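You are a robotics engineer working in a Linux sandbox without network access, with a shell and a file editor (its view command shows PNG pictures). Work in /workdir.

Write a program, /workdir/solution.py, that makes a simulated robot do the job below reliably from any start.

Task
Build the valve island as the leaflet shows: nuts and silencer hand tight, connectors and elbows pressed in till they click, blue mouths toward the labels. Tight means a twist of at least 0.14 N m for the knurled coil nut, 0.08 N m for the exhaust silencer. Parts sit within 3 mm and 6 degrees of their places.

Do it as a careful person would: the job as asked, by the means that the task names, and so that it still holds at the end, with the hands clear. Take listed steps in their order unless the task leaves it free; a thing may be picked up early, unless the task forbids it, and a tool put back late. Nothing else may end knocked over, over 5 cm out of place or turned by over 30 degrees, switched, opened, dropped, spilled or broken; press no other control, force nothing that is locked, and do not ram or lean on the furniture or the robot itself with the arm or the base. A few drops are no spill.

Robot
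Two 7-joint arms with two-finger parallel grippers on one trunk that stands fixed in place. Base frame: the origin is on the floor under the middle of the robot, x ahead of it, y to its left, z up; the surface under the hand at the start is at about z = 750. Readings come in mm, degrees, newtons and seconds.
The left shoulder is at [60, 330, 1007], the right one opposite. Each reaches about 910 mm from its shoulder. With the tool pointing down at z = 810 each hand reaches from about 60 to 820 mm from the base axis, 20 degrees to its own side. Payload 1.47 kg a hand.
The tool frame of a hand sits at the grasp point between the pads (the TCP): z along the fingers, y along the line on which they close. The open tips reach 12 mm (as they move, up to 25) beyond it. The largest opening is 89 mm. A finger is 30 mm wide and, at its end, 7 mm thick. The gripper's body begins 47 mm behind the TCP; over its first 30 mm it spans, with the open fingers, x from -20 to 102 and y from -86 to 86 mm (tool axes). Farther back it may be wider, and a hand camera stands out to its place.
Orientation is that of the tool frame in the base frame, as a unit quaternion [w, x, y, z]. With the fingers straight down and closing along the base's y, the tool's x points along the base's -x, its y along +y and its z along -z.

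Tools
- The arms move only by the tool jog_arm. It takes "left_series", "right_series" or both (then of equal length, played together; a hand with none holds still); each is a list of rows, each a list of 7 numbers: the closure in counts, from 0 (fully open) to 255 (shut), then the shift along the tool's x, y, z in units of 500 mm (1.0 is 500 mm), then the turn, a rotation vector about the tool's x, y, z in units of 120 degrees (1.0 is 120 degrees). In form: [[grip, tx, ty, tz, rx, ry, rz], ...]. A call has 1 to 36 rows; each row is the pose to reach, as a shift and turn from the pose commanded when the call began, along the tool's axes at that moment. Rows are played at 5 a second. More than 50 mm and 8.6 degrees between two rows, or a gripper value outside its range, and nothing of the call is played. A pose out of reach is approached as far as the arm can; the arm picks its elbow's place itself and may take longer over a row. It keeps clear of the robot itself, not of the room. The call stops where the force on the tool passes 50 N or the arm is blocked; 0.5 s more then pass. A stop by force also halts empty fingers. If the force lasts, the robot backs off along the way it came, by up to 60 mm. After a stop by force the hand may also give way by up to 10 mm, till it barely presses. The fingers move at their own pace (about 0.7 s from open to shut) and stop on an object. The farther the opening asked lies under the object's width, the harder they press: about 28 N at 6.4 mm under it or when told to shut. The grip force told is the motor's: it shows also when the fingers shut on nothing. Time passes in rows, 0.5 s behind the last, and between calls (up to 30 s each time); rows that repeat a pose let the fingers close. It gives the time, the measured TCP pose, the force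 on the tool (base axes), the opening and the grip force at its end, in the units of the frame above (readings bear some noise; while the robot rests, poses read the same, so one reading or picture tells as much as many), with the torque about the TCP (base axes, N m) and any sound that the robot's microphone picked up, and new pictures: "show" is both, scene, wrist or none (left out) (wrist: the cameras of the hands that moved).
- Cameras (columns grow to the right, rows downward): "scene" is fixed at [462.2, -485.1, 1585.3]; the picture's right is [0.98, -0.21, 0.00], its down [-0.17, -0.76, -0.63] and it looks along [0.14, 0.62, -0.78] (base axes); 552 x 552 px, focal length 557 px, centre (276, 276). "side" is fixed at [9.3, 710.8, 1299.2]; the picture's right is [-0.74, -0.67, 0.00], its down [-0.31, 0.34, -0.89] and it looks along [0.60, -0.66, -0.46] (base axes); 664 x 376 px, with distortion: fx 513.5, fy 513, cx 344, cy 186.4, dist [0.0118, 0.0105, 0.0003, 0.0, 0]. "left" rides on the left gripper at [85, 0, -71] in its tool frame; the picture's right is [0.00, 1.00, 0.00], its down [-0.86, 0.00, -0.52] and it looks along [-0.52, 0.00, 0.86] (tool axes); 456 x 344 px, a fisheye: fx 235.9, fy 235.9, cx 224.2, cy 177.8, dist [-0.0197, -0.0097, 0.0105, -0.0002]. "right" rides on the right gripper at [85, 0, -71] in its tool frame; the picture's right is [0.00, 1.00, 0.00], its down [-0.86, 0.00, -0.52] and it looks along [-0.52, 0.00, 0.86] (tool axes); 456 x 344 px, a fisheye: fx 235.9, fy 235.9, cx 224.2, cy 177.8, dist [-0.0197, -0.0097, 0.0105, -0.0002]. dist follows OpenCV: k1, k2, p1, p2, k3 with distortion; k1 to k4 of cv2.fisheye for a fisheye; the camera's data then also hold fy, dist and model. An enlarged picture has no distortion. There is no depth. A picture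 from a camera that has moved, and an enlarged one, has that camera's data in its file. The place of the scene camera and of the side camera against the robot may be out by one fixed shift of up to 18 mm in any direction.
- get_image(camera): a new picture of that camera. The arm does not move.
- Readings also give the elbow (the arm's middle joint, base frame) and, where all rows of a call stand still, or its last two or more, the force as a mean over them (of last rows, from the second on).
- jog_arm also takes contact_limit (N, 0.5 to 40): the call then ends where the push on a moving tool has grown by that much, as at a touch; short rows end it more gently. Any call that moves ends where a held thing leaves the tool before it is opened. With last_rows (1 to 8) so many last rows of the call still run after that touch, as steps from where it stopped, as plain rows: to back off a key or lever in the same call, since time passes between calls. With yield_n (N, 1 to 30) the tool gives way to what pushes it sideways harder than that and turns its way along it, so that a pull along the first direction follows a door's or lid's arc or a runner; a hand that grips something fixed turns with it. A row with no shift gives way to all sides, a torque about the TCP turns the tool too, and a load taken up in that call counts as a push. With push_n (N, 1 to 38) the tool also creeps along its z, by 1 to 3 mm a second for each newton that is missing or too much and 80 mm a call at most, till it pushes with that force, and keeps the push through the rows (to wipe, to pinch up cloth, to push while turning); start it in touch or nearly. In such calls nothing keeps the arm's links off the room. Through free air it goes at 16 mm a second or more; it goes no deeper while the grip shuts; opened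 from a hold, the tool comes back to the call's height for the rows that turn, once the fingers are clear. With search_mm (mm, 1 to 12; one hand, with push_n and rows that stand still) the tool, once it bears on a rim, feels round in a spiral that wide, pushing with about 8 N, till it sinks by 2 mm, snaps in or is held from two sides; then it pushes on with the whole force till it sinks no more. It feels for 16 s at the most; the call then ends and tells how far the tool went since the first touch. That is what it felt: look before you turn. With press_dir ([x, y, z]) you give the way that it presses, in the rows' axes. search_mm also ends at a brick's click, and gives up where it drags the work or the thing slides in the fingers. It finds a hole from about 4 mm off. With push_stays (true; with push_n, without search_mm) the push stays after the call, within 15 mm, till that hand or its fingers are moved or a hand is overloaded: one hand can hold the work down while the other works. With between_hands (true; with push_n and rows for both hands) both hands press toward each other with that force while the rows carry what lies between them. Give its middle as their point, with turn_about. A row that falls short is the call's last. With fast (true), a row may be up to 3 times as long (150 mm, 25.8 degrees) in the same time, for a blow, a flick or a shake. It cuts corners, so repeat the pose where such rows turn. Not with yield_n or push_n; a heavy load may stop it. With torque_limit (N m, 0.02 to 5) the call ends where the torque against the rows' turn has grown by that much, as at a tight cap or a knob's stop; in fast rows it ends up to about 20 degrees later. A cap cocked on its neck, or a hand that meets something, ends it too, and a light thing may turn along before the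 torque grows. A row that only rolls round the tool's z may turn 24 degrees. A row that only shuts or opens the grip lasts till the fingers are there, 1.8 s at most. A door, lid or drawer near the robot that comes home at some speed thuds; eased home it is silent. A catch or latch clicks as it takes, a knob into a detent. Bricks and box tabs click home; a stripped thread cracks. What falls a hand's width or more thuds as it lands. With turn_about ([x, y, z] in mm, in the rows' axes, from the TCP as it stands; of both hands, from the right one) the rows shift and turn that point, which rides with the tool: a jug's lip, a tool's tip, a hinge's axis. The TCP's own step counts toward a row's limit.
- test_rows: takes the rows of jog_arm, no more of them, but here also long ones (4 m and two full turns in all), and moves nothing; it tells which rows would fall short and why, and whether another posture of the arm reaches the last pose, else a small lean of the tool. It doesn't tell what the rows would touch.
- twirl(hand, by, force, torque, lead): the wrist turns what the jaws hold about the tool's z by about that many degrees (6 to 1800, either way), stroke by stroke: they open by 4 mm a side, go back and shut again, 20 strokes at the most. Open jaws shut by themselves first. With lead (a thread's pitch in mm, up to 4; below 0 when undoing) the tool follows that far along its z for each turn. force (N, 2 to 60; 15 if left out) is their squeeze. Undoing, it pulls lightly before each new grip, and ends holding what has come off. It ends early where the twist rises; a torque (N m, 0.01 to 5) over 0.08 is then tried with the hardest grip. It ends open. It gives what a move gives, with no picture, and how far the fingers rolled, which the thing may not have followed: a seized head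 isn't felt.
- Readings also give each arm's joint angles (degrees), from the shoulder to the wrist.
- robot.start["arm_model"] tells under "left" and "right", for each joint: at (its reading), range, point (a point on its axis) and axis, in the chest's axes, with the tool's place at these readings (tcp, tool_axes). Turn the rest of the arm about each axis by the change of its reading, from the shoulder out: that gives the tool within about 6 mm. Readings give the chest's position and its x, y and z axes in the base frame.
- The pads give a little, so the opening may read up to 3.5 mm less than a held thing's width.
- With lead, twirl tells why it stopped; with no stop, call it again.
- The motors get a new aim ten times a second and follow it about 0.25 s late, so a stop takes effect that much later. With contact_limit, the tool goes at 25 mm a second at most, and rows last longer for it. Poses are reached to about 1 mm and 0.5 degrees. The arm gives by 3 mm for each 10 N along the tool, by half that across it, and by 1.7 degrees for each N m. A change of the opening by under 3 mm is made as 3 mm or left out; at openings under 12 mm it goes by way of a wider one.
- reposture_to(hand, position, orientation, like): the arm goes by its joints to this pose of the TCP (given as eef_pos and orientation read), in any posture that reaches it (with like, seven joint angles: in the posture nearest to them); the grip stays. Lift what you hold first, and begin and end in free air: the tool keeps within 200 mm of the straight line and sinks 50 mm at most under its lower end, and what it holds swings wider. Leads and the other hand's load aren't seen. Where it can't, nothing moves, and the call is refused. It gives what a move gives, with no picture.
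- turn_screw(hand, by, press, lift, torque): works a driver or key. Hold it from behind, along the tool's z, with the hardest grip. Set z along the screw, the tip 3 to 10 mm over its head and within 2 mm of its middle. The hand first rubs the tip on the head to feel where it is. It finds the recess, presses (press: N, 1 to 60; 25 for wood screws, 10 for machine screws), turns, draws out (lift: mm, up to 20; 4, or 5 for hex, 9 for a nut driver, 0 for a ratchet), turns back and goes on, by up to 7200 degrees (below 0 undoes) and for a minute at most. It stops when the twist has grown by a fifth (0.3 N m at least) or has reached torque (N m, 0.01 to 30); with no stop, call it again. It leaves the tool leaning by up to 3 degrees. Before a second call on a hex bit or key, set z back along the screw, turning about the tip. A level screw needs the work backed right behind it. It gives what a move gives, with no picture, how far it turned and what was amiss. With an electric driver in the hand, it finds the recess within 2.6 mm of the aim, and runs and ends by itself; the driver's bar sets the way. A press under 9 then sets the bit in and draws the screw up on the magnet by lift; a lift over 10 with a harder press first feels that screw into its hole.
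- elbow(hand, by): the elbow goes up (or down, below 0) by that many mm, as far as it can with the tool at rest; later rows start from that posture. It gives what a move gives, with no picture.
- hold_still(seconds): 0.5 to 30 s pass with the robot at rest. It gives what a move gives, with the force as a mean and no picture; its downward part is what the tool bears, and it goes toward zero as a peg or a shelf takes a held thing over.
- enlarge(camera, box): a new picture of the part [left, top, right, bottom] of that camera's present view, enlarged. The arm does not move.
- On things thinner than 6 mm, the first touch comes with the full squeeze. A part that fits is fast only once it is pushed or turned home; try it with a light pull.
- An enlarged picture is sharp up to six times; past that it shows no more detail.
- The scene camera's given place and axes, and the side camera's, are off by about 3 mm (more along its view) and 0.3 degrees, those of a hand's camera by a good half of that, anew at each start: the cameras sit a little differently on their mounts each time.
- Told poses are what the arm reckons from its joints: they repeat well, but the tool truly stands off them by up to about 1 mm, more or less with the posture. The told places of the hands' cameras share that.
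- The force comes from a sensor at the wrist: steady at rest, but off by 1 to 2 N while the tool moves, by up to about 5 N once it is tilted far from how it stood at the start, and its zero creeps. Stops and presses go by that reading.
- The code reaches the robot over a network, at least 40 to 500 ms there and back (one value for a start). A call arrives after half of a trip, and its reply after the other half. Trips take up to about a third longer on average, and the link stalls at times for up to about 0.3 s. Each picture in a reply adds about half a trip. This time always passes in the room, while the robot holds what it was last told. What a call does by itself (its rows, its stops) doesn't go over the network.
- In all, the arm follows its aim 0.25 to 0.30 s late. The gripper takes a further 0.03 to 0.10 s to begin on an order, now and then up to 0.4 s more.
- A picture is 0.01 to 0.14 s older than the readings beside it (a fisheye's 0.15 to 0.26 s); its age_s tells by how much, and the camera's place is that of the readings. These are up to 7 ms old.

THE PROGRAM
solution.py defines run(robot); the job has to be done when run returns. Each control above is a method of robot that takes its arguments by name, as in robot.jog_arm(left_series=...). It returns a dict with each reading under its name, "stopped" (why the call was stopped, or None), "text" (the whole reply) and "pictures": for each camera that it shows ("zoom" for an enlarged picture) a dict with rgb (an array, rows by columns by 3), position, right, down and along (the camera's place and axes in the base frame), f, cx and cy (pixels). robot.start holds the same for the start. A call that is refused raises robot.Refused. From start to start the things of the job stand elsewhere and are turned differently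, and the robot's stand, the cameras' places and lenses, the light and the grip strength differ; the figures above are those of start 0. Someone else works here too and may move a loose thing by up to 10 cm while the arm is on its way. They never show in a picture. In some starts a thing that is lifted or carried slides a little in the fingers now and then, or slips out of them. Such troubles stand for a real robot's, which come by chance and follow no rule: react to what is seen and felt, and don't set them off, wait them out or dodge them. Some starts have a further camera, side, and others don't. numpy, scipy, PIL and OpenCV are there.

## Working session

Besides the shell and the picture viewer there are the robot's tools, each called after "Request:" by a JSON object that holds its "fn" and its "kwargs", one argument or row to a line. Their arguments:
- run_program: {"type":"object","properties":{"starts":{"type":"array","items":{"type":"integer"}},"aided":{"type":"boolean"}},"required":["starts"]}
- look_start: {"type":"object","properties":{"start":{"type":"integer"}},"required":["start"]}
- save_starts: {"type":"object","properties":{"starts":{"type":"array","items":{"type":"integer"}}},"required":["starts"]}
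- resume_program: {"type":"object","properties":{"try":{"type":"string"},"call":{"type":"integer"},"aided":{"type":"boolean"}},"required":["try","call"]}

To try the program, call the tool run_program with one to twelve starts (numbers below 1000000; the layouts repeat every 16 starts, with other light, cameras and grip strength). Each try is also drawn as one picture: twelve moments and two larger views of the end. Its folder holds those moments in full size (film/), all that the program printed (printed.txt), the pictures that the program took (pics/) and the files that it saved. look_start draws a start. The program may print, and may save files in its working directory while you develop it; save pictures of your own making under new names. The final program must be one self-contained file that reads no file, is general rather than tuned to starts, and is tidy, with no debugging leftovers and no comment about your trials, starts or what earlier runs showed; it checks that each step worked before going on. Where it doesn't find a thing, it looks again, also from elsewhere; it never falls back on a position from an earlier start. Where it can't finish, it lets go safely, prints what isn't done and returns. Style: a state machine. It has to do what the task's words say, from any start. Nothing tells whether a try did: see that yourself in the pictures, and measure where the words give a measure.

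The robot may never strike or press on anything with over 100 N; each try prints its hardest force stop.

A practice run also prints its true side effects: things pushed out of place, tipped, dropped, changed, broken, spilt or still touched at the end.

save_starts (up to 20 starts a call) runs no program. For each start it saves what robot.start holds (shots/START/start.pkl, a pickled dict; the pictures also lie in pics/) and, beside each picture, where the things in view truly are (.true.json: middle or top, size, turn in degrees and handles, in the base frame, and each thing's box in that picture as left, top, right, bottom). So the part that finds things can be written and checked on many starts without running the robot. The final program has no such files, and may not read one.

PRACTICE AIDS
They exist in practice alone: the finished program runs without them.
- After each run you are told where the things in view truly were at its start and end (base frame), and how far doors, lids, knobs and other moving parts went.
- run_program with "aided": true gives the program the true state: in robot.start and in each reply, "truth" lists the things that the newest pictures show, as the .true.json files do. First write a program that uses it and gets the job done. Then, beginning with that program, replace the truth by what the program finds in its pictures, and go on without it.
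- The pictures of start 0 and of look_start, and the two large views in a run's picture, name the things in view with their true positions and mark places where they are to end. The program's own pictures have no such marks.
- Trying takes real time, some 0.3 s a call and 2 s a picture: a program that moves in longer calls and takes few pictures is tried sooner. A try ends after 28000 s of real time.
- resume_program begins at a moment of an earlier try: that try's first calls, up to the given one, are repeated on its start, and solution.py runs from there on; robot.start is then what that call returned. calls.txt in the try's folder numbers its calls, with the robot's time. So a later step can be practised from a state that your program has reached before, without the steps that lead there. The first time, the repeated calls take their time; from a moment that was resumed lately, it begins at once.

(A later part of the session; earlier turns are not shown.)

```bash
cd /workdir; cat src/d_world.py src/e_arm.py
```

```text
# ------------------------------------------------------------------------------------------ the work place

CELL = 2.0
CORNER = np.array([100.0, -700.0])
CELLS = np.stack(np.meshgrid(np.arange(100, 1100, CELL), np.arange(-700, 700, CELL), [TABLE], indexing="ij"), -1)[:, :, 0]
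LEVEL = (2.0, 2.0, 0, 0, 0, 6.0)


def cells_of(points):
    cells = np.rint((points[..., :2] - CORNER) / CELL).astype(int)
    return np.clip(cells[..., 0], 0, CELLS.shape[0] - 1), np.clip(cells[..., 1], 0, CELLS.shape[1] - 1)


def round_brush(radius):
    return cv2.getStructuringElement(cv2.MORPH_ELLIPSE, (2 * round(radius) + 1,) * 2)


def raise_over(heights, solids):
    """Raises a height map to the tops of the solids."""
    for solid in solids:
        (left, near), (right, far) = np.transpose(cells_of(np.array([solid.points.min(0), solid.points.max(0)])))
        patch = heights[left:right + 1, near:far + 1]
        above = CELLS[left:right + 1, near:far + 1].reshape(-1, 3) + 1000 * Z
        drop = cast([solid], above, np.tile(-Z, (len(above), 1)))[1]
        np.maximum(patch, (TABLE + 1000 - drop).reshape(patch.shape), out=patch, casting="unsafe")
    return heights


def yaws(period, step):
    return [turn(angle * Z) for angle in np.arange(0, max(period, 1), step)]


@dataclass(eq=False)
class Slot:
    """A part's place on the manifold."""
    kind: Kind
    seat: np.ndarray
    filled: bool = False


class World:
    """What is known of the table: the fixed things, the loose parts and the fitted ones."""

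    def __init__(self):
        self.manifold = self.fixture = self.strip = self.table = self.clutter = None
        self.leaflet, self.loose = [], []
        self.slots = [Slot(kind, shift(*seat)) for kind in KINDS for seat in kind.seats]
        self.ground = np.full(CELLS.shape[:2], TABLE + 200, np.float32)

    def island(self, without=None):
        """The manifold with what is fitted to it, in its own frame."""
        return MANIFOLD + [solid for slot in self.slots if slot.filled and slot is not without
                           for solid in placed(slot.kind.solids, slot.seat)]

    def fixed_solids(self, without=None):
        return placed(self.island(without), self.manifold) + self.surroundings()

    def surroundings(self):
        return placed(FIXTURE, self.fixture) + placed(STRIP, self.strip) + self.leaflet

    def loose_solids(self, without=None):
        return [solid for part in self.loose if part is not without for solid in part.solids]

    def heights(self, without=None):
        fitted = self.island()[len(MANIFOLD):]
        return raise_over(self.ground.copy(), (fitted and placed(fitted, self.manifold)) + self.loose_solids(without))

    def map_out(self, views):
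        """Finds the manifold, the strip, the leaflet and the table's edges; tells whether they were all there."""
        total, weights = np.zeros((*CELLS.shape[:2], ANY), np.float32), np.zeros(CELLS.shape[:2], np.float32)
        for view in views:
            pixels = view.project(CELLS)
            weight = np.clip(np.minimum(pixels, view.size - pixels).min(2), 0, None) ** 3
            total += sample(view.colours, pixels) * weight[..., None]
            weights += weight
        seen = total / (weights[..., None] + 1e-9)
        bulky = cv2.morphologyEx(np.uint8(seen[..., GREEN] < 0.5), cv2.MORPH_OPEN, round_brush(30 / CELL))
        self.fixture = self.manifold = self.locate(MANIFOLD + FIXTURE, PLATE_TOP, 360, seen, weights == 0, views)
        if self.manifold is None:
            return False
        level = np.full(CELLS.shape[:2], TABLE, np.float32)
        covered = cv2.dilate(np.uint8(raise_over(level.copy(), placed(FIXTURE, self.fixture)) > TABLE), round_brush(3))
        self.strip = self.locate(STRIP, STRIP_TOP, 180, seen, (bulky | covered) > 0, views)
        if self.strip is None:
            return False
        near_fixture = cv2.dilate(covered, round_brush(50 / CELL)) > 0
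        bulky[near_fixture] = 0
        self.table = (bulky == 0) & (abs(CELLS[..., 1]) < 640) & (CELLS[..., 0] < 960)
        self.find_leaflet(bulky & (seen[..., WHITE] > 0.5) & (CELLS[..., 0] > self.manifold[0, 3]))
        behind_front_edge = np.cumsum(bulky == 0, axis=0) > 0
        sloped = cv2.dilate(np.uint8(raise_over(level.copy(), self.leaflet) > TABLE), round_brush(4)) > 0
        level[(bulky > 0) & (weights > 0) & behind_front_edge & ~sloped & (seen[..., WHITE] < 0.5)] = TABLE + 220
        self.clutter = level
        self.settle()
        return True

    def settle(self):
        self.ground = raise_over(self.clutter.copy(), placed(MANIFOLD, self.manifold) + self.surroundings())

    def is_on_manifold(self, part):
        x, y, z = carry(inv(self.manifold), part.middle)
        return -40 < x < 216 and -62 < y < 58 and z > 0

    @staticmethod
    def locate(solids, top, period, seen, hidden, views):
        """The pose of a fixed thing: roughly from the map of colours, then from its edges in the pictures."""
        gain = gains(seen, np.where(hidden, ANY, GREEN))[::2, ::2]
        points = CELLS[::2, ::2]
        centre = points[len(points) // 2, points.shape[1] // 2]
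        corners = np.concatenate([solid.points for solid in solids])
        middle = (corners.min(0) + corners.max(0)) / 2 * (1, 1, 0)
        poses = [shift(*centre[:2], top) @ yaw @ shift(*-middle) for yaw in yaws(period, 5)]
        pose, score, area = best_match(solids, poses, centre + 1e4 * Z, gain, points, norm(corners - middle).max())
        near = [view for view in views if view.inside(view.project(carry(pose, middle)), -60)]
        if score < 0.4 * area or not near:
            return None
        pose, support = fit(solids, pose, near, [], (8, 8, 0, 0, 0, 4), shift(*carry(pose, middle)), (14, 10, 6, 4, 2.5))
        return pose if support > 0.2 else None

    def find_leaflet(self, white):
        count, labels, stats, _ = cv2.connectedComponentsWithStats(np.uint8(white))
        if count < 2 or stats[1:, cv2.CC_STAT_AREA].max() * CELL ** 2 < 8000:
            return
        sheet = labels == 1 + stats[1:, cv2.CC_STAT_AREA].argmax()
        columns = np.flatnonzero(sheet.any(0))
        front = CELLS[sheet.argmax(0)[columns], columns]
        lines = []
        for yaw in np.arange(-45, 45, 0.5):
            ahead, across = carry(turn(-yaw * Z), front)[:, :2].T
            on_line = abs(ahead - np.percentile(ahead, 25)) < 4
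            lines.append((on_line.sum(), yaw, ahead[on_line].mean(), across[on_line].min(), across[on_line].max()))
        _, yaw, ahead, right, left = max(lines)
        self.leaflet = placed([leaflet_solid(left - right + 70)], turn(yaw * Z) @ shift(ahead - 4, (left + right) / 2, TABLE))

    def chart(self, view, centre, half, step, known):
        """A level grid of points with the gains that the picture gives there against the known things."""
        points = grid(centre, half, step)
        rays = points.reshape(-1, 3) - view.eye
        expected, far = cast(known + view.gripper, view.eye, rays)
        in_front = far < norm(rays) * (1 - 10 / (view.eye[2] - centre[2]))
        pixels = view.project(points)
        expected = np.where(in_front | ~view.inside(pixels).ravel(), ANY, expected).reshape(pixels.shape[:2])
        return points, gains(sample(view.colours, pixels), expected)

    def support(self, view, part, known):
        """How well the picture bears the part out (about 1 at best), its area in sight, and its whole area."""
        step = part.kind.radius / 22
        points, gain = self.chart(view, part.middle, part.kind.radius * 1.3, step, known)
        look = cast(part.solids, view.eye, points.reshape(-1, 3) - view.eye)[0]
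        values = gain.reshape(len(look), -1)[np.arange(len(look)), look][np.isin(look, part.kind.colours)]
        in_sight = np.count_nonzero(values)
        return values.sum() / max(in_sight, 1), in_sight * step ** 2, len(values) * step ** 2

    def floors(self, kind, view, pixel):
        """The heights on which a part seen at this pixel may rest, each with the sides that may be up."""
        ray = view.rays(pixel[None])[0]
        for floor in (TABLE, STRIP_TOP, PLATE_TOP):
            spot = view.eye + ray * (floor + 10 - view.eye[2]) / ray[2]
            if floor == TABLE or (abs(self.ground[cells_of(grid(spot, 24, 4))] - floor) < 1).any():
                yield floor, kind.rests, spot
                if floor == STRIP_TOP and kind.holes:
                    yield floor - kind.depth, [Z], spot

    def may_rest(self, part, floor):
        if part.kind.holes and part.up[2] > 0:
            return any(norm((carry(self.strip, x * X) - part.pose[:3, 3])[:2]) < 5 for x in part.kind.holes)
        under = self.ground[cells_of(grid(part.middle, 4, 2))]
        return abs(under - floor).min() < 7 and self.table[cells_of(part.middle)]

    def identify(self, view, pixel, kinds, known, reach=16):
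        """The part that best explains what is seen round the pixel, or None."""
        guesses = []
        for kind in kinds:
            half, step = kind.radius * 1.25, max(1.2, kind.radius / 15)
            for floor, rests, spot in self.floors(kind, view, pixel):
                points, gain = self.chart(view, spot, half + reach, step, known)
                for up in rests:
                    poses = [shift(*spot[:2], floor) @ yaw @ kind.resting(up)
                             for yaw in yaws(kind.period if abs(up[2]) else 360, 15)]
                    pose, score, area = best_match(kind.solids, poses, view.eye, gain, points, half)
                    if score > 0.35 * area and self.may_rest(Part(kind, pose), floor):
                        guesses.append((score, up is rests[0] or abs(up @ rests[0]) > 0.5 > abs(up[2]), Part(kind, pose)))
        best, most = None, 0
        for score, usual, part in guesses:
            if score > 0.7 * max(guess[0] for guess in guesses):
                part.pose, edges = fit(part.kind.solids, part.pose, [view], known, LEVEL, shift(*part.middle))
                support, area = self.support(view, part, known)[:2]
                merit = support * area * (0.5 + edges) * (1.25 if usual else 1)
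                if support > 0.4 and merit > most:
                    best, most = part, merit
        return best

    def update(self, view):
        """Corrects or drops the loose parts that should be in the picture, and adds those that it shows besides."""
        fixed = self.fixed_solids()
        for part in [part for part in self.loose if view.inside(view.project(part.middle))]:
            support, in_sight, area = self.support(view, part, fixed + self.loose_solids(part))
            if in_sight > 0.6 * area and support < 0.3:
                self.loose.remove(part)
            elif in_sight > 0.8 * area:
                part.pose = fit(part.kind.solids, part.pose, [view], fixed + self.loose_solids(part), LEVEL,
                                shift(*part.middle))[0]
        pixels = np.stack(np.meshgrid(*(np.arange(1.0, size, 3) for size in view.size)), -1)
        rays = view.rays(pixels.reshape(-1, 2))
        seen = sample(view.colours, pixels)
        spots = view.eye + rays * ((TABLE + 10 - view.eye[2]) / np.minimum(rays[:, 2:], -0.05))
        spots = spots.reshape(*pixels.shape[:2], 3)
        area = abs(np.cross(*np.gradient(spots, axis=(0, 1)))[..., 2])
        known = fixed + self.loose_solids()
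        expected = cast(known + view.gripper, view.eye, rays)[0].reshape(area.shape)
        odd = np.uint8((gains(seen, expected).max(2) > 0.5) & self.table[cells_of(spots)] & (area < 60))
        brush = round_brush(max(1, 2.2 / np.sqrt(np.median(area))))
        for _ in range(24):
            odd = cv2.morphologyEx(odd, cv2.MORPH_OPEN, brush)
            if not odd.any():
                break
            peak = np.unravel_index(cv2.distanceTransform(odd, cv2.DIST_L2, 3).argmax(), odd.shape)
            labels = cv2.connectedComponents(odd)[1]
            blob = (labels == labels[peak]) & (norm(spots - spots[peak]) < 35)
            amount = (seen * area[..., None])[blob].sum(0)
            kinds = [kind for kind in KINDS if amount[kind.solids[0].colour] > max(60, 0.25 * amount.sum())]
            whole = view.inside(pixels[blob], 4).all()
            part = self.identify(view, pixels[blob].mean(0), kinds, known) if whole else None
            if part:
                self.loose = [other for other in self.loose if norm(other.middle - part.middle) > 14] + [part]
                known = fixed + self.loose_solids()
                blob = (cast(part.solids, view.eye, rays)[0] != GREEN).reshape(odd.shape)
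                blob[peak] = True
            odd[blob] = 0


# ------------------------------------------------------------------------------------------ arms

WIDEST = 88.9
EASY_RANGE = (-170, -110, -30, 30, -125, 12, -168), (170, 112, 30, 160, 125, 170, 168)


class Camera:
    """A hand's camera: its lens, its told place on the tool, what that is off by, and how it sees the table."""

    def __init__(self, picture, tool):
        self.focal, self.centre = picture["f"], np.array([picture["cx"], picture["cy"]])
        self.size = np.array(picture["rgb"].shape[1::-1])
        self.mount = inv(tool) @ frame_of(picture["right"], picture["down"], picture["along"], picture["position"])
        self.correction = np.eye(4)
        self.table = np.array([-0.46, -0.14, 4.7], np.float32)

    def box(self, tool, point, half):
        """The part of the fisheye picture that shows this far round the point."""
        local = carry(inv(tool @ self.mount), point)
        aside = norm(local[:2]) + 1e-6
        pixel = self.centre + self.focal * np.arctan2(aside, local[2]) * local[:2] / aside
        reach = np.clip(self.focal * np.arctan(half / norm(local)), 40, 130)
        pixel = np.clip(pixel, reach, self.size - reach)
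        return [int(value) for value in (*(pixel - reach), *(pixel + reach))]


class Arm:
    """One arm with its gripper and its camera."""

    def __init__(self, robot, hand):
        self.robot, self.hand = robot, hand
        self.side = 1 if hand == "left" else -1
        self.kinematics = Kinematics(robot.start, hand)
        self.screw_sense = np.sign(self.kinematics.axes[6] @ self.kinematics.tool[:3, 2])
        self.read(robot.start)
        self.aim, self.opening = self.pose, WIDEST
        self.camera = Camera(robot.start["pictures"][hand], self.pose)

    def read(self, reply):
        self.reply = reply
        self.pose = shift(*reply[self.hand + "_eef_pos"])
        self.pose[:3, :3] = Rotation.from_quat(np.roll(reply[self.hand + "_orientation"], -1)).as_matrix()
        self.joints = np.array(reply[self.hand + "_joint angles"])
        self.width = reply[self.hand + "_gripper_width"]

    def postures(self, poses, near=None, easy=True):
        """The postures for these poses of the tool, and whether each is one that the arm can take, or work in easily."""
        poses, model = np.array(poses), self.kinematics
        seeds = np.zeros((len(poses), 7)) + ((0, 15, 0, 105, 0, 55, 0) if near is None else near)
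        if near is None:
            wrist = carry(poses, [-240 * Z])[:, 0] - model.points[0]
            seeds[:, 0] = np.degrees(np.arctan2(wrist[:, 1], wrist[:, 0])) * model.axes[0, 2]
            tools, _, axes = model.forward(seeds)
            seeds[:, 6] = (turn_vector(poses @ inv(tools)) * axes[:, 6]).sum(1)
        joints, reached = model.inverse(poses, seeds, upright=near is None)
        low, high = EASY_RANGE if easy else (model.low, model.high)
        return joints, reached & ((joints >= low) & (joints <= high)).all(1)

    def play(self, steps, **limits):
        """Plays rows of shifts and turns from the present aim; tells whether they ran to their end."""
        closure = float(np.clip(255 * (1 - self.opening / WIDEST), 0, 255))
        rows = [[closure, *map(float, np.divide(step, [500] * 3 + [120] * 3))] for step in steps]
        self.read(self.robot.jog_arm(**{self.hand + "_series": rows}, **limits))
        done = not self.reply["stopped"] and "out of reach" not in self.reply["text"]
        self.aim = self.aim @ nudge(steps[-1]) if done else self.pose
        return done

    def move(self, pose, stride=40, **limits):
        """Goes straight to the pose; tells whether nothing stopped it."""
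        way = inv(self.aim) @ pose
        way = np.r_[way[:3, 3], turn_vector(way)]
        count = int(np.clip(np.ceil(max(norm(way[:3]) / stride, norm(way[3:]) / 7)), 1, 35))
        return self.play([way * min(row / count, 1) for row in range(1, count + 2)], **limits)

    def move_exactly(self, pose):
        """Goes to the pose and takes out what the arm lands off it; gives the aim's offset from the pose."""
        if self.move(pose) and norm((pose - self.pose)[:3, 3]) > 0.4:
            self.move(shift(*(pose - self.pose)[:3, 3]) @ self.aim)
        return shift(*(self.aim - self.pose)[:3, 3])

    def lift(self, height, stride=40, **limits):
        return self.move(shift(z=height) @ self.aim, stride, **limits)

    def roll(self, angle, lead=0.0, **limits):
        """Turns about the tool's z, and follows a thread's lead."""
        count = int(np.ceil(abs(angle) / 23.5)) or 1
        return self.play([np.array([0, 0, lead * angle / 360, 0, 0, angle]) * row / count
                          for row in range(1, count + 1)], **limits)

    def grip(self, opening):
        self.opening = opening
        self.play([np.zeros(6)] * 2)

    def swing(self, joints):
        """Goes to the posture by the joints; tells whether nothing stopped it."""
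        start = self.joints
        hops = int(abs(joints - start).max() // 130) + 1
        for hop in range(1, hops + 1):
            like = start + (joints - start) * hop / hops
            pose = self.kinematics.forward(like)[0][0]
            try:
                self.read(self.robot.reposture_to(
                    hand=self.hand, position=pose[:3, 3].tolist(), like=like.tolist(),
                    orientation=np.roll(Rotation.from_matrix(pose[:3, :3]).as_quat(), 1).tolist()))
                self.aim = self.pose if self.reply["stopped"] else pose
            except self.robot.Refused:
                self.follow(like)
            if self.reply["stopped"]:
                return False
        return True

    def follow(self, joints):
        """Leads the tool along the way that it takes when the joints go to the posture."""
        count = int(abs(joints - self.joints).max() // 30) + 1
        for pose in self.kinematics.forward(np.linspace(self.joints, joints, count + 1)[1:])[0]:
            if not self.move(pose):
                break

    def look(self, point, half):
        reply = self.robot.enlarge(camera=self.hand, box=self.camera.box(self.pose, point, half))
        if self.hand + "_eef_pos" in reply:
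            self.read(reply)
        return View(reply["pictures"]["zoom"], self.pose, self.width, self.camera)
```

```bash
cd /workdir; cat src/f_plan.py
```

```text
# ------------------------------------------------------------------------------------------ planning

APPROACH = 60.0
HOVER = 20.0


def box_points(boxes, spacing):
    """Points on the surfaces of the boxes."""
    clouds = []
    for box in boxes:
        axes = [np.linspace(low, high, int((high - low) / spacing) + 2) for low, high in box]
        points = np.array(list(product(*axes)))
        clouds.append(points[((points == points.min(0)) | (points == points.max(0))).any(1)])
    return np.concatenate(clouds)


@lru_cache
def finger_points(opening):
    boxes = finger_boxes(opening)
    return box_points(boxes[:3] + boxes[5:8], 4)


@lru_cache
def hand_points(opening):
    boxes = finger_boxes(opening)
    return box_points(boxes[3:5] + boxes[8:] + HAND_BOXES, 13)


class Room:
    """The free space over the table, from a height map."""

    def __init__(self, heights):
        self.heights, self.maps = heights, {}

    def clear(self, points, aside, above):
        """For each set of points, whether they all keep these distances from everything."""
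        if aside not in self.maps:
            self.maps[aside] = cv2.dilate(self.heights, np.ones((2 * round(aside / CELL) + 1,) * 2, np.uint8))
        return (points[..., 2] > self.maps[aside][cells_of(points)] + above).all(-1)

    def takes_hand(self, tools, grasp, margin=2):
        """For each pose of the tool, whether there is room for the hand and, given a margin, for its fingers."""
        free = self.clear(carry(tools, hand_points(grasp.opening)), 6, 5)
        for opening in () if margin is None else (grasp.width, grasp.opening):
            free[free] = self.clear(carry(tools[free], finger_points(opening)), margin, 0.4)
        return free

    def takes_arm(self, arm, joints):
        tools, points, _ = arm.kinematics.forward(joints)
        wrist, elbow = points[:, [5]], points[:, [3]]
        links = np.concatenate([carry(tools, [-200 * Z, -245 * Z]), wrist + (elbow - wrist) * np.c_[0:1:5j]], 1)
        return self.clear(links, 54, 54) & (links[..., 1] * arm.side > -280).all(1)

    def route(self, arm, joints, cloud):
        """The lowest way to the posture that keeps clear: how far to rise, the postures to pass, how far to sink."""
        levels = TABLE + np.array([0, 60, 80, 100, 130, 180, 240, 300])
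        ends = []
        for pose, near in ((arm.aim, arm.joints), (arm.kinematics.forward(joints)[0][0], joints)):
            rises = np.unique(np.maximum(levels - carry(pose, cloud)[:, 2].min(), 0))
            poses = np.array([shift(z=rise) @ pose for rise in rises])
            postures, reached = arm.postures(poses, near, easy=False)
            ends.append(list(compress(zip(rises, postures), reached & self.clear(carry(poses, cloud), 12, 12))))
        pairs = sorted(product(*ends), key=lambda pair: pair[0][0] + pair[1][0])
        for shrug, ((rise, first), (sink, last)) in product((0, 7, 15), pairs):
            raised = np.eye(7)[1] * -shrug
            stops = [first + raised, last + raised, last] if shrug else [last]
            way = np.concatenate([np.linspace(start, end, int(abs(end - start).max() // 2) + 4)
                                  for start, end in zip([first] + stops, stops)])
            if self.takes_arm(arm, way).all() and self.clear(carry(arm.kinematics.forward(way)[0], cloud), 12, 12).all():
                return rise, stops, sink
        return None


@dataclass(eq=False)
class Grasp:
    tool: np.ndarray      # the tool's pose in the part's frame
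    width: float
    then_up: np.ndarray   # the side of the part that is up when it is set down
    penalty: float = 0.0
    gap: float = 4.0      # between the part and each open finger
    skew: float = 0.0     # the hand comes down turned by this much, and the part turns as the jaws shut

    @property
    def opening(self):
        return round(self.width + 2 * self.gap + abs(self.skew) / 2)


@dataclass(eq=False)
class Transfer:
    """One way of a part in a hand: from where it lies to its seat, to a hole of the strip, or to the table."""
    arm: Arm
    part: Part
    grasp: Grasp
    held: np.ndarray      # the part's pose in the tool's frame
    pick: np.ndarray      # the tool's pose
    joints: np.ndarray
    cost: float
    place: str = None     # "seat", "hole" or "table"
    goal: np.ndarray = None
    goal_joints: np.ndarray = None

    @property
    def entry(self):
        """How far over its goal the part may first meet something."""
        return {"seat": self.part.kind.entry, "hole": self.part.kind.sink, "table": 0}[self.place]

    def tool_over_goal(self, height):
        return shift(z=height) @ self.goal @ inv(self.held)

    def settled(self):
        """The part as it comes to rest when it is let go at the goal."""
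        kind = self.part.kind
        floor = {"hole": STRIP_TOP - kind.depth, "table": TABLE}[self.place]
        return Part(kind, shift(z=floor - carry(self.goal, kind.points)[:, 2].min()) @ self.goal)


def tool_at(tips, approach, camera_side, width):
    return frame_of(camera_side, np.cross(approach, camera_side), approach, tips - approach * finger_tip(width))


def cos_sin(angle):
    return np.cos(np.radians(angle)), np.sin(np.radians(angle))


def fitting_grasps(kind):
    """Grasps from above with which an upright part can be put on its seat."""
    y, z, best = kind.hold
    width, grasps = kind.pinches[0][1], []
    for side, lean in product((best, -best) if kind.period == 360 else (best,), kind.leans):
        cos, sin = cos_sin(lean)
        grasps.append(Grasp(tool_at(np.array([0, y, z]), sin * Y - cos * Z, side * (cos * Y + sin * Z), width), width, Z,
                            200 * (side != best) + 15 * lean))
    return grasps


def tipping_grasps(kind, up):
    """Slanted grasps whose finger tips just clear the table both before and after a quarter turn of the part."""
    grasps = []
    sides = [Z] if not up[2] else [side for side in kind.rests if not side[2]]
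    for then_up, (lean, camera, penalty) in product(sides, ((30, 1, 0), (60, -1, 60))):
        across, (cos, sin) = np.cross(up, then_up), cos_sin(lean)
        middle, width = kind.pinches[abs(across).argmax()]
        tips = (up * ((kind.points @ up).min() + 16 * sin) + across * (across @ middle)
                + then_up * ((kind.points @ then_up).min() + kind.sink * then_up[2] + 16 * cos))
        grasps.append(Grasp(tool_at(tips, -cos * up - sin * then_up, camera * (cos * then_up - sin * up), width),
                            width, then_up, penalty))
    return grasps


def shifting_grasps(kind, up):
    """Grasps from above, across either level axis, that leave the part as it lies."""
    grasps = []
    floor, top = (kind.points @ up).min(), (kind.points @ up).max()
    for across, (middle, width) in zip((X, Y, Z), kind.pinches):
        along = np.cross(up, across)
        for lean, aside, higher, camera in product((0, -14, 14, -26, 26), (0, -4, 4, -8, 8), (0, 2.2, 4.8), (1, -1)):
            cos, sin = cos_sin(lean)
            approach = -cos * up - sin * along
            depth = up @ middle - max(floor + 1.8 + 13 * abs(sin), top - 22) - higher
            if along.any() and depth > 1.2 - 8 * abs(sin):
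                tool = tool_at(middle + approach * depth / cos + along * aside, approach,
                               camera * (cos * along - sin * up), width)
                penalty = 3 * abs(lean) + 10 * abs(aside) + 20 * higher + 2 * width
                grasps += [Grasp(tool, width, up, penalty + 100 * (4 - gap) + 20 * abs(skew), gap, skew)
                           for gap, skew in product((4, 2.5), (0, -8, 8, -15, 15))]
    return grasps


def strain(joints):
    """A cost for postures near the ends of the arm's range."""
    return 4 * (np.maximum(55 - joints[:, 3], 0) + np.maximum(joints[:, 3] - 145, 0) + np.maximum(30 - joints[:, 5], 0)
                + np.maximum(abs(joints[:, 6]) - 155, 0))


class Planner:
    """Finds the next transfer that brings a part nearer to the seat."""

    def __init__(self, world, arms, busy, seat):
        self.world, self.arms, self.busy, self.seat = world, arms, busy, seat

    def plan(self, parts, ways=None):
        for way in ways or (self.advance, self.shift_aside):
            for part in sorted(parts, key=lambda part: (-part.up[2], norm(part.middle - self.busy.pose[:3, 3]))):
                transfer = way(part, Room(self.world.heights(part)))
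                if transfer:
                    return transfer
        return None

    def advance(self, part, room):
        """Fits an upright part, or turns one that isn't by a quarter."""
        if part.up[2] > 0:
            return self.to_seat(self.picks(part, fitting_grasps(part.kind), room), room)
        return self.to_rest(self.picks(part, tipping_grasps(part.kind, part.up), room), room)

    def shift_aside(self, part, room, onward=True):
        """Lays a part where there is room to go on with it."""
        grasps = shifting_grasps(part.kind, part.up)
        return self.to_rest(self.picks(part, grasps, room) or self.picks(part, grasps, room, margin=0), room, onward)

    def clear_away(self, part, room):
        return self.shift_aside(part, room, onward=False)

    @staticmethod
    def workable(arm, tools, room):
        """The postures for these poses of the tool, and whether the arm can come down to each from above."""
        joints, good = arm.postures(tools)
        if good.any():
            good[good] = arm.postures(shift(z=APPROACH) @ tools[good], joints[good])[1] & room.takes_arm(arm, joints[good])
        return joints, good

    def picks(self, part, grasps, room, margin=2):
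        """The best few ways to take the part, from the first batch of these grasps that has any."""
        spins = np.arange(0, 360, part.kind.period or 20) if part.up[2] else [0]
        grasps, batch = sorted(grasps, key=lambda grasp: grasp.penalty), 200 // len(spins)
        picks = []
        for first in range(0, len(grasps), batch):
            options = []
            for grasp in grasps[first:first + batch]:
                tools = np.array([turn((spin + grasp.skew) * Z) for spin in spins])
                tools = shift(*part.middle) @ tools @ shift(*-part.middle) @ part.pose @ grasp.tool
                options += [(tool, grasp) for tool in tools[room.takes_hand(tools, grasp, margin)]]
            for arm in self.arms if options else ():
                joints, good = self.workable(arm, np.array([tool for tool, _ in options]), room)
                costs = 0.5 * abs(joints - arm.joints).max(1) + strain(joints) + 60 * (arm is not self.busy)
                picks += sorted((Transfer(arm, part, grasp, inv(grasp.tool), tool, posture, cost + grasp.penalty)
                                 for (tool, grasp), posture, cost in compress(zip(options, joints, costs), good)),
                                key=lambda pick: pick.cost)[:4]
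            if picks:
                break
        return picks

    def endings(self, pick, goals, place, room):
        """The transfers to those of the goals that the arm can reach."""
        tools = np.array(goals) @ inv(pick.held)
        free = room.takes_hand(tools, pick.grasp, None if place == "seat" else 2)
        if not free.any():
            return []
        joints, good = self.workable(pick.arm, tools[free], room)
        costs = pick.cost + 0.5 * abs(joints - pick.joints).max(1) + strain(joints)
        if place == "seat" and pick.part.kind.turns:
            costs += 3 * abs(joints[:, 6] * pick.arm.screw_sense + 135)
        return [replace(pick, place=place, goal=goal, goal_joints=posture, cost=cost)
                for goal, posture, cost in compress(zip(compress(goals, free), joints, costs), good)]

    def to_seat(self, picks, room):
        transfers = []
        for pick in picks:
            goals = [self.seat @ yaw for yaw in yaws(360 if pick.part.kind.turns else 0, 20)]
            transfers += self.endings(pick, goals, "seat", room)
        return min(transfers, key=lambda transfer: transfer.cost, default=None)

    def to_rest(self, picks, room, onward=True):
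        """The best transfer to a hole of the strip or a free spot; if asked, one from which the part can go on."""
        if not picks:
            return None
        part = picks[0].part
        kind, spots = part.kind, self.free_spots(part, room)
        holes = [self.world.strip @ shift(x, 0, -kind.sink) for x in kind.holes
                 if room.clear(grid(carry(self.world.strip, x * X), 8, 2).reshape(-1, 3), 0, -1)]
        for first in range(0, len(spots), 4):
            transfers = []
            for pick in picks:
                if not (kind.holes and pick.grasp.then_up[2] > 0):
                    drop = max(-kind.sink, 0) * (pick.grasp.then_up[2] > part.up[2])
                    goals = [shift(*spot + drop * Z) @ yaw @ kind.resting(pick.grasp.then_up)
                             for spot in spots[first:first + 4] for yaw in yaws(360, 30)]
                    transfers += self.endings(pick, goals, "table", room)
                elif holes and first == 0:
                    transfers += self.endings(pick, [hole @ yaw for hole in holes for yaw in yaws(360, 15)], "hole", room)
            for transfer in sorted(transfers, key=lambda transfer: transfer.cost)[:12]:
                if not onward or self.advance(transfer.settled(), room):
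                    return transfer
        return None

    def free_spots(self, part, room):
        """Bare places of the table, well apart, the handiest first."""
        bare = np.uint8((room.heights <= TABLE) & self.world.table)
        space = cv2.distanceTransform(bare, cv2.DIST_L2, 5)[::10, ::10] * CELL
        spots, space = CELLS[::10, ::10][space > part.kind.radius + 22], space[space > part.kind.radius + 22]
        costs = (0.5 * norm(spots - part.middle) + 0.5 * norm(spots - self.seat[:3, 3]) + abs(spots[:, 0] - 490)
                 + 3 * np.maximum(80 - space, 0))
        chosen = []
        for spot in spots[costs.argsort()]:
            if len(chosen) < 16 and all(norm(spot - other) > 50 for other in chosen):
                chosen.append(spot)
        return chosen
```

```bash
cd /workdir; cat src/g_job.py; cat dev/spy.py dev/replay.py dev/brief.sh dev/mk.sh dev/t8.py
```

```text
# ------------------------------------------------------------------------------------------ the job

SURVEY = ((376, 1110, 0, 330), (511, 1090, 15, 560), (652, 1077, 30, 790))  # tool x, z and lean; the x looked at
PARKED = (-25, -42, 0, 144, 0, 78)
TOUCH, PRESS = 5.0, 28.0
STROKE = 300.0
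MOST_SETBACKS, MOST_TRANSFERS = 14, 12


class Setback(Exception):
    """A step didn't work out."""


def ensure(condition, trouble):
    if not condition:
        raise Setback(trouble)


def apart(first, second):
    """The distance and the angle between two poses."""
    way = inv(first) @ second
    return norm(way[:3, 3]), norm(turn_vector(way))


class Job:
    """The state machine. Each state takes one step, checks it, and gives the state that follows."""

    def __init__(self, robot):
        self.robot = robot
        self.arms = [Arm(robot, hand) for hand in ("left", "right")]
        self.arm, self.world = self.arms[1], World()
        self.slot = self.transfer = self.target = None
        self.holding = self.calibrated = self.clicked = False
        self.setbacks = self.transfers = self.scans = self.misses = 0

    def run(self):
        state = self.survey
        while state:
            try:
                state = state()
            except (Setback, self.robot.Refused) as trouble:
                print(f"{state.__name__}: {trouble}")
                self.setbacks += 1
                state = self.recover if self.setbacks < MOST_SETBACKS else self.give_up

    # Getting about

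    def use(self, arm):
        if arm is not self.arm:
            self.park()
            self.arm = arm

    def park(self):
        self.travel(np.r_[PARKED, np.clip(self.arm.joints[6], -160, 160)])

    def travel(self, joints):
        arm, opening = self.arm, round(self.arm.width)
        cloud = [hand_points(opening), finger_points(opening)]
        if self.holding:
            cloud.append(carry(self.transfer.held, self.transfer.part.kind.points))
        route = Room(self.world.heights()).route(arm, joints, np.concatenate(cloud))
        ensure(route, "there is no clear way")
        rise, stops, sink = route
        ensure((rise < 1 or arm.lift(rise)) and all(map(arm.swing, stops)) and (sink < 1 or arm.lift(-sink)),
               "the arm was stopped on its way")

    def go(self, pose, near=None):
        (joints,), reached = self.arm.postures([pose], near, easy=False)
        ensure(reached, "the pose is out of reach")
        self.travel(joints)

    def scan(self):
        """Pictures of the whole table from above, each time from somewhat other places."""
        views, aside = [], (0, 70, -70)[self.scans % 3]
        self.scans += 1
        for arm in self.arms:
            self.use(arm)
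            arm.grip(WIDEST)
            for x, z, lean, ahead in SURVEY:
                self.go(shift(x, (265 + aside) * arm.side, z) @ turn(-lean * Y) @ turn(180 * Z) @ DOWN)
                views += [arm.look((ahead, y * arm.side, TABLE), 170) for y in (130, 400)]
        return views

    def views_round(self, point, half, count, height=190):
        """Pictures of the point from above, with the hand turned to as many sides."""
        arm, room = self.arm, Room(self.world.heights())
        poses = np.array([shift(*point) @ yaw @ DOWN @ shift(-35, 0, -height) for yaw in yaws(360, 20)])
        joints, good = Planner.workable(arm, poses, room)
        joints = joints[good][joints[good, 6].argsort()]
        ensure(len(joints), "the place can't be looked at")
        chosen = np.linspace(0, len(joints) - 1, 2 * count + 1).round().astype(int)[1::2]
        views = []
        for posture in joints[chosen[::1 if arm.joints[6] < 0 else -1]]:
            self.travel(posture)
            views.append(arm.look(point, half))
        return views

    def nearest_arm(self, point):
        return min(self.arms, key=lambda arm: norm(arm.kinematics.points[0] - point) - 60 * (arm is self.arm))

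    def planner(self):
        return Planner(self.world, self.arms, self.arm, self.world.manifold @ self.slot.seat)

    # Finding things

    def survey(self):
        views = self.scan()
        ensure(self.world.map_out(views), "the manifold or the holder strip wasn't found")
        for view in views:
            self.world.update(view)
        return self.calibrate

    def calibrate(self):
        """Finds how each camera really sits on its hand, and the exact places of the manifold and the strip."""
        world = self.world
        for arm in sorted(self.arms, key=lambda arm: arm is not self.arm):
            self.use(arm)
            middle = carry(world.manifold, 88 * X)
            views = self.views_round(middle, 135, 3)
            pose, support = fit(MANIFOLD + FIXTURE, world.manifold, views, world.loose_solids(), (3, 3, 0.5, 0, 0, 1),
                                shift(*middle), (5, 3, 2, 1.5, 1, 1), (1.5, 1.5, 1.5, 0.2, 0.2, 0.2))
            ensure(support > 0.4, "the manifold wasn't seen well enough")
            world.fixture = world.manifold = pose
            for view in views:
                world.update(view)
        middle = carry(world.strip, 84 * X)
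        self.use(self.nearest_arm(middle))
        views = self.views_round(middle, 120, 1, height=150)
        world.strip = max((fit(STRIP, pose, views, world.loose_solids(), (3, 3, 0.5, 0, 0, 2), shift(*middle), (6, 4, 2, 1.5, 1))
                           for pose in (world.strip, world.strip @ shift(168) @ turn(180 * Z))), key=lambda found: found[1])[0]
        world.update(views[0])
        world.settle()
        self.calibrated = True
        return self.choose

    def search(self):
        for view in self.scan():
            self.world.update(view)
        self.use(self.nearest_arm(self.world.manifold[:3, 3]))
        for view in self.views_round(carry(self.world.manifold, 88 * X), 150, 3):
            self.world.update(view)
        return self.choose

    def choose(self):
        world = self.world
        slot = next((slot for slot in world.slots if not slot.filled), None)
        if slot is None:
            return self.review
        if slot is not self.slot:
            self.slot, self.transfers = slot, 0
        self.transfers += 1
        if self.transfers > MOST_TRANSFERS:
            return self.give_up
        planner = self.planner()
        strays = [part for part in world.loose if world.is_on_manifold(part)]
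        self.transfer = (planner.plan([part for part in strays if part.kind is slot.kind], (planner.advance,))
                         or planner.plan(strays, (planner.clear_away,))
                         or planner.plan([part for part in world.loose if part.kind is slot.kind]))
        return self.reach if self.transfer else self.search

    # Taking a part

    def reach(self):
        """Goes over the part, looks at it from close by, and plans again from what that shows."""
        world, transfer = self.world, self.transfer
        self.use(transfer.arm)
        arm, sought = self.arm, transfer.part
        arm.grip(transfer.grasp.opening)
        self.go(shift(z=APPROACH) @ transfer.pick, transfer.joints)
        world.loose.remove(sought)
        world.update(arm.look(sought.middle, 65))
        found = [part for part in world.loose if part.kind is sought.kind and norm(part.middle - sought.middle) < 20]
        if not found:
            self.look_round(sought.middle)
            return self.choose
        planner = self.planner()
        self.transfer = planner.plan(found, None if sought.kind is self.slot.kind else (planner.clear_away,))
        if not self.transfer:
            return self.choose
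        distance, angle = apart(self.transfer.pick, transfer.pick)
        if self.transfer.arm is arm and distance < 15 and angle < 25 and abs(self.transfer.joints - arm.joints).max() < 60:
            return self.grasp
        self.transfers += 0.5
        return self.reach if self.transfers < MOST_TRANSFERS else self.give_up

    def look_round(self, point):
        self.use(self.nearest_arm(point))
        toward_robot = self.arm.kinematics.points[0] - point
        spot = point + toward_robot * max(0, 1 - 620 / norm(toward_robot[:2]))
        for view in self.views_round(np.r_[spot[:2], TABLE], 190, 2, height=240):
            self.world.update(view)

    def grasp(self):
        arm, transfer = self.arm, self.transfer
        arm.opening = transfer.grasp.opening
        offset = arm.move_exactly(shift(z=APPROACH - 15) @ transfer.pick)
        arm.move(offset @ transfer.pick, stride=5, contact_limit=TOUCH)
        ensure(arm.pose[2, 3] < transfer.pick[2, 3] + 2.5, "the fingers met something on their way down")
        held = inv(arm.pose) @ transfer.pick @ transfer.held
        transfer.held = shift(*(held - transfer.held)[:3, 3] * (1, 0, 1)) @ transfer.held
        arm.grip(0)
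        self.holding = True
        self.check_grip()
        self.world.loose.remove(transfer.part)
        ensure(arm.lift(18, stride=5, contact_limit=12), "the part didn't come free")
        return self.carry

    def check_grip(self):
        ensure(abs(self.arm.width - self.transfer.grasp.width + 0.5) < 3.5, "the part isn't held as it should be")

    def carry(self):
        transfer = self.transfer
        self.check_grip()
        self.go(transfer.tool_over_goal(transfer.entry + HOVER), transfer.goal_joints)
        self.check_grip()
        self.misses = 0
        return self.align

    # Putting it in place

    def align(self):
        """Measures, in one picture, how the part lies in the fingers and where its goal is."""
        arm, world, transfer = self.arm, self.world, self.transfer
        kind = transfer.part.kind
        view = arm.look(carry(arm.pose @ transfer.held, kind.middle) - (transfer.entry + HOVER) / 2 * Z, 60)
        self.measure_hold(view)
        view.gripper += placed(kind.solids, arm.pose @ transfer.held)
        if transfer.place == "seat":
            seat = self.measure_seat(view)
            upright = shift(*seat[:3, 3]) @ turn(yaw_of(transfer.goal) * Z)
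            transfer.goal = upright if kind.turns else seat
        elif transfer.place == "hole":
            strip, support = fit(STRIP, world.strip, [view], world.loose_solids(), (1.5, 1.5, 0.3, 0, 0, 0.5),
                                 shift(*transfer.goal[:3, 3]))
            ensure(support > 0.3, "the strip wasn't seen")
            transfer.goal, world.strip = strip @ inv(world.strip) @ transfer.goal, strip
        world.update(view)
        tool = transfer.tool_over_goal(0)
        crowded = any(norm(part.middle - carry(transfer.goal, kind.middle)) < kind.radius + 15 for part in world.loose)
        ensure(not crowded, "another part lies in the way")
        ensure(Room(world.heights()).takes_hand(tool[None], transfer.grasp, None)[0], "there is no room for the hand")
        if transfer.place == "seat":
            slide, lean = apart(transfer.held @ shift(*kind.middle), inv(transfer.grasp.tool) @ shift(*kind.middle))
            ensure(slide < 6 and lean < 12, "the part has slid in the fingers")
            ensure(not kind.turns or (abs(transfer.held[0, 3]) < 2 and lean < 5), "the part is off the hand's axis")
        return self.lower

    def measure_hold(self, view):
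        arm, transfer = self.arm, self.transfer
        kind, others = transfer.part.kind, self.world.fixed_solids() + self.world.loose_solids()
        pads = arm.pose @ shift(z=finger_tip(transfer.grasp.width) - 8)
        pose, support = fit(kind.solids, arm.pose @ transfer.held, [view], others, (2, 0.4, 0, 0, 0, 0.5), pads)
        transfer.held = inv(arm.pose) @ pose

    def measure_seat(self, view):
        """The seat's pose; a connector's goes by the coil that it plugs onto."""
        world, slot = self.world, self.slot
        others = world.surroundings() + world.loose_solids()
        about = shift(*(world.manifold @ slot.seat)[:3, 3])
        pose, support = fit(world.island(slot), world.manifold, [view], others, (1.5, 1.5, 0.4, 0, 0, 0.4), about)
        ensure(support > 0.3, "the manifold wasn't seen")
        world.manifold = pose
        if slot.kind is not CONNECTOR:
            return pose @ slot.seat
        coil = next(other for other in world.slots if other.kind is COIL and other.seat[0, 3] == slot.seat[0, 3])
        base = fit(COIL.solids, pose @ coil.seat, [view], world.fixed_solids(coil), (0.5, 0.5, 0, 0, 0, 1.5))[0]
        return base @ inv(coil.seat) @ slot.seat

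    def tool_at_goal(self):
        """A part with a thread is turned about an upright tool, whichever way it leans in the fingers."""
        transfer = self.transfer
        if transfer.place != "seat" or not transfer.part.kind.turns:
            return transfer.tool_over_goal(0)
        tool = transfer.goal @ transfer.grasp.tool
        return shift(*(transfer.goal - tool @ transfer.held)[:3, 3]) @ tool

    def lower(self):
        """Lowers the part till it touches."""
        arm, transfer = self.arm, self.transfer
        kind = transfer.part.kind
        aside = shift(*((0, 0), (0, 0), (1.2, 0), (-1.2, 0), (0, 1.2), (0, -1.2))[self.misses])
        self.target = aside @ self.tool_at_goal()
        offset = arm.move_exactly(shift(z=transfer.entry + 4) @ self.target)
        beyond = 0 if transfer.place == "hole" else 1.5
        arm.move(offset @ shift(z=-beyond) @ self.target, stride=1.3, contact_limit=TOUCH if kind.turns else 2 * TOUCH)
        self.check_grip()
        if transfer.place == "seat" and (kind.clicks or kind.turns):
            return self.press if kind.clicks else self.screw
        return self.release if self.height() < (6 if transfer.place == "table" else 2.5) else self.back_off

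    def height(self):
        """How far the part stands over its goal."""
        return self.arm.pose[2, 3] - self.target[2, 3]

    def back_off(self):
        transfer = self.transfer
        self.arm.move(shift(z=transfer.entry + HOVER - self.height()) @ self.arm.pose, stride=8)
        self.check_grip()
        self.misses += 1
        ensure(self.misses < 6, "the part doesn't go in")
        return self.align

    def press(self):
        arm = self.arm
        arm.lift(-self.height() - 18, stride=1.0, contact_limit=PRESS)
        self.clicked = "snap" in arm.reply["text"]
        arm.move(arm.pose)
        return self.release if self.clicked or self.height() < 2.5 else self.back_off

    def screw(self):
        """Turns the part down stroke by stroke, and then till the fingers slip on it."""
        arm, kind = self.arm, self.transfer.part.kind
        tight = 0
        for stroke in range(round(kind.turns * 360 / STROKE) + 8):
            room = 165 - arm.joints[6] * arm.screw_sense
            if not arm.roll(min(room, STROKE), lead=1, torque_limit=1.15 * kind.twist):
                tight += 1
                if tight == 2:
                    return self.release
                arm.roll(min(165 - arm.joints[6] * arm.screw_sense, 180))
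            self.check_grip()
            self.regrip()
        return self.release

    def regrip(self):
        arm, transfer = self.arm, self.transfer
        arm.grip(transfer.grasp.opening)
        self.holding = False
        arm.roll(-135 - arm.joints[6] * arm.screw_sense)
        upright = turn(yaw_of(arm.aim @ inv(transfer.grasp.tool)) * Z)
        arm.move(shift(*transfer.goal[:3, 3] + 1.3 * Z) @ upright @ transfer.grasp.tool)
        arm.grip(0)
        self.check_grip()

    def release(self):
        arm, transfer = self.arm, self.transfer
        arm.grip(transfer.grasp.opening)
        self.holding = False
        if transfer.place != "seat":
            self.world.loose.append(transfer.settled())
        ensure(arm.lift(APPROACH - 10, stride=12), "the hand didn't come free")
        return self.inspect if transfer.place == "seat" else self.choose

    def inspect(self):
        slot = self.slot
        view = self.arm.look(carry(self.world.manifold @ slot.seat, slot.kind.middle), 60)
        self.measure_seat(view)
        ensure(self.sits_well(slot, [view]), "the part doesn't sit in its place")
        slot.filled = True
        return self.choose

    def sits_well(self, slot, views):
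        seat = self.world.manifold @ slot.seat
        pose, support = fit(slot.kind.solids, seat, views, self.world.fixed_solids(slot) + self.world.loose_solids(),
                            (0.5, 0.5, 3, 0.5, 0.5, 4 * bool(slot.kind.period)))
        distance, angle = apart(seat, pose)
        return support > 0.35 and distance < 2.4 and angle < 5

    # Ending

    def recover(self):
        return self.give_up

    def review(self):
        self.park()
        print("The valve island is built.")

    def give_up(self):
        print("Not done:", ", ".join(slot.kind.name for slot in self.world.slots if not slot.filled))


def run(robot):
    Job(robot).run()


# ---- practice only
import pickle, time, sys, traceback
np.set_printoptions(precision=1, suppress=True, linewidth=200)
LOG = open('log.txt', 'w', buffering=1)
def log(*a): print(*a, file=LOG)
class Spy:
    def __init__(s, robot):
        s._r = robot; s.start = robot.start; s.Refused = robot.Refused; s.n = 0; s.truth = {}; s.time = 0
        s.rec = open('replies.pkl', 'wb') if type(robot).__name__ != 'Fake' else None
        s.keep(robot.start)
    def keep(s, r):
        if s.rec:
            if isinstance(r, dict): r = dict(r, pictures={k: dict(p, rgb=cv2.imencode('.png', p['rgb'])[1]) for k, p in r.get('pictures', {}).items()})
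            pickle.dump(r, s.rec); s.rec.flush()
    def __getattr__(s, name):
        def call(**k):
            s.n += 1
            try: r = getattr(s._r, name)(**k)
            except s.Refused as e:
                s.keep(str(e)); log(f'    #{s.n} {name} REFUSED {str(e)[:150]}'); raise
            s.keep(r); s.time = r.get('time', s.time)
            if isinstance(r.get('truth'), list): s.last_truth = r['truth']
            if name != 'enlarge':
                h = k.get('hand') or ('left' if 'left_series' in k else 'right')
                extra = [l for l in r['text'].split('\n') if 'heard' in l or 'reach' in l]
                log(f"    #{s.n} {name[:3]} {h[0]} t{r['time']:.0f} {np.array(r[h+'_eef_pos'])} F{r[h+'_force']} M{r[h+'_wrist_torque'][2]} w{r[h+'_gripper_width']}/{r[h+'_gripper_force']} J{np.round(r[h+'_joint angles']).astype(int).tolist()}",
                    {a: b for a, b in k.items() if 'limit' in a or a == 'fast'} or '', (r['stopped'] or '').replace('the force on the tool changed by as much as was asked; the commanded pose','CONTACT')[:70], *extra)
            return r
        return call
_fit = fit
def fit(solids, pose, views, others, spread, about=None, *a, **k):
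    out = _fit(solids, pose, views, others, spread, about, *a, **k)
    who = sys._getframe(1).f_code.co_name
    if who not in ('identify', 'update', 'locate'):
        A = shift(*pose[:3, 3]) if about is None else about; D = inv(A) @ out[0] @ inv(pose) @ A
        log(f'    fit {who} #{SPY.n} support {out[1]:.2f} moved {D[:3, 3]} {turn_vector(D)}')
    return out
def truth_of(kind, point):
    T = [t for t in getattr(SPY, 'last_truth', []) if kind.name in t['name'].split()[-1]]
    if not T: return ''
    t = min(T, key=lambda t: norm(np.array(t['centre']) - point))
    return f"TRUTH {t['centre']} yaw {t['yaw']} tilt {t['tilt']} z {t['foot_top_z']} vs {point}"
def _wrap(name):
    old = getattr(Job, name)
    def state(self):
        t = self.transfer
        log(f'{name} t{SPY.time:.0f} cpu{time.process_time():.0f}', f'{t.arm.hand} {t.part.kind.name} {t.part.middle} up{t.part.up} -> {t.place} {t.goal[:3,3]} pen{t.grasp.penalty:.0f}' if name in ('reach', 'grasp') else '',
            truth_of(t.part.kind, t.part.middle) if name == 'grasp' else '')
        try: nxt = old(self)
        except Setback as e: log('SETBACK', name, e); raise
        if name == 'align': log('   ', truth_of(t.part.kind, carry(self.arm.pose @ t.held, t.part.kind.middle)), 'goal', t.goal[:3, 3], round(yaw_of(t.goal), 1))
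        if name in ('lower', 'press'): log(f'    height {self.height():.1f}')
        if name == 'inspect': log('   ', truth_of(t.part.kind, carry(t.goal, t.part.kind.middle)))
        if name in ('calibrate', 'search', 'survey'): log('   ', self.world.manifold[:3, 3], self.world.strip[:3, 3], [(p.kind.name, p.middle.round().astype(int).tolist()) for p in self.world.loose])
        return nxt
    state.__name__ = name
    setattr(Job, name, state)
for _n in 'survey calibrate search choose reach grasp carry align lower back_off press screw tighten release inspect push_home put_down recover review give_up'.split():
    if hasattr(Job, _n): _wrap(_n)
def run(robot):
    global SPY, JOB
    SPY = Spy(robot); JOB = Job(SPY)
    try: JOB.run()
    except Exception: log(traceback.format_exc()); raise
    log(f'END t{SPY.time:.0f} cpu{time.process_time():.0f} calls {SPY.n} setbacks {JOB.setbacks}')
_sits = Job.sits_well
def sits_well(self, slot, views):
    ok = _sits(self, slot, views)
    if not ok: log('    WOULD FAIL INSPECTION')
    return True
Job.sits_well = sits_well
"""replay(run) re-runs that run's own solution on its recorded replies; FITS collects the calls of fit."""
import sys,os,pickle,glob,copy
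sys.path.insert(0,'/workdir')
import numpy as np, cv2
from mont import mont
class Done(BaseException): pass
class Fake:
    replay=True
    class Refused(Exception): pass
    def __init__(s,d,upto): s.f=open(d+'/replies.pkl','rb'); s.n=-1; s.upto=upto; s.start=s.next()
    def next(s):
        s.n+=1
        if s.n>s.upto: raise Done
        try: r=pickle.load(s.f)
        except EOFError: raise Done
        if isinstance(r,str): raise s.Refused(r)
        r['pictures']={k:dict(p,rgb=cv2.imdecode(p['rgb'],1)) for k,p in r['pictures'].items()}
        return r
    def __getattr__(s,n): return lambda **k: s.next()
def replay(run,upto=10**6,G=None,want=lambda who,n:True):
    d=glob.glob(f'/workdir/runs/{run}*')[0]; G=G if G is not None else {}; os.chdir('/workdir/tmp')
    exec(compile(open(d+'/solution.py').read(),d+'/solution.py','exec'),G)
    FITS=[]; inner=G['_fit']
    def hook(solids,pose,views,others,spread,about=None,*a,**k):
        out=inner(solids,pose,views,others,spread,about,*a,**k); who=sys._getframe(2).f_code.co_name
        if who not in('identify','update','locate') and want(who,G['SPY'].n):
            vs=[copy.copy(v) for v in views]
            for v in vs: v.gripper=list(v.gripper); v.camera=copy.deepcopy(v.camera)
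            FITS.append(dict(who=who,n=G['SPY'].n,solids=solids,pose=pose,views=vs,others=others,spread=spread,about=about,out=out,truth=getattr(G['SPY'],'last_truth',None)))
        return out
    G['_fit']=hook
    try: G['run'](Fake(d,upto))
    except Done: pass
    os.chdir('/workdir'); return FITS
def overlay(G,v,solids,others,scale=2,crop=True,reach=4):
    im=cv2.resize(np.uint8(np.clip((v.rgb/255)**0.7*255,0,255))[...,::-1],None,fx=scale,fy=scale,interpolation=cv2.INTER_CUBIC)
    p,n,i,o=G['outline'](v,solids,others,3); px=v.project(p); off,cl=G['find_edges'](v,px,n,i,o,reach)
    for q,f,c in zip((px+.5)*scale-.5,off,cl):
        cv2.circle(im,tuple((q*16).round().astype(int)),14,(0,255,0) if abs(f)<1.2 and c>.4 else (0,0,255) if c>.4 else (255,0,255),-1,cv2.LINE_AA,4)
    if crop and len(px):
        c=(px.min(0)+px.max(0))/2*scale; r=(px.max(0)-px.min(0)).max()/2*scale+20
        im=cv2.getRectSubPix(im,(int(2*r),int(2*r)),tuple(map(float,c)))
    return im
# brief.sh log : one line per interesting event
grep -E "^(grasp|back_off|SETBACK|search|recover|put_down|push_home|END)|height|measure_hold|sits_well|WOULD|TRUTH|heard|REFUSED|out of reach" $1 | sed -E 's/ +/ /g; s/\[ /[/g; s/TRUTH/T/; s/ cpu[0-9]+//; s/fit measure_hold/hold/; s/fit sits_well/sits/; s/support //; s/ J\[[^]]*\]//'
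cd /workdir; cat src/*.py > solution.py; [ "$1" = clean ] || cat dev/spy.py >> solution.py; python3 -c "compile(open('solution.py').read(),'s','exec')"; wc -l solution.py
exec(open('/workdir/dev/replay.py').read())
G=globals(); F=replay('027',900,G)
H=[f for f in F if f['who']=='measure_hold']; s=[f for f in F if f['who']=='measure_seat'][-1]
f=H[1]; g=H[-1]
mont([overlay(G,f['views'][0],placed(f['solids'],f['out'][0]),f['others'],3),overlay(G,g['views'][0],placed(g['solids'],g['out'][0]),g['others'],4),overlay(G,s['views'][0],placed(s['solids'],s['out'][0]),s['others'],2,False)],'tmp/m.png',3,620)
```

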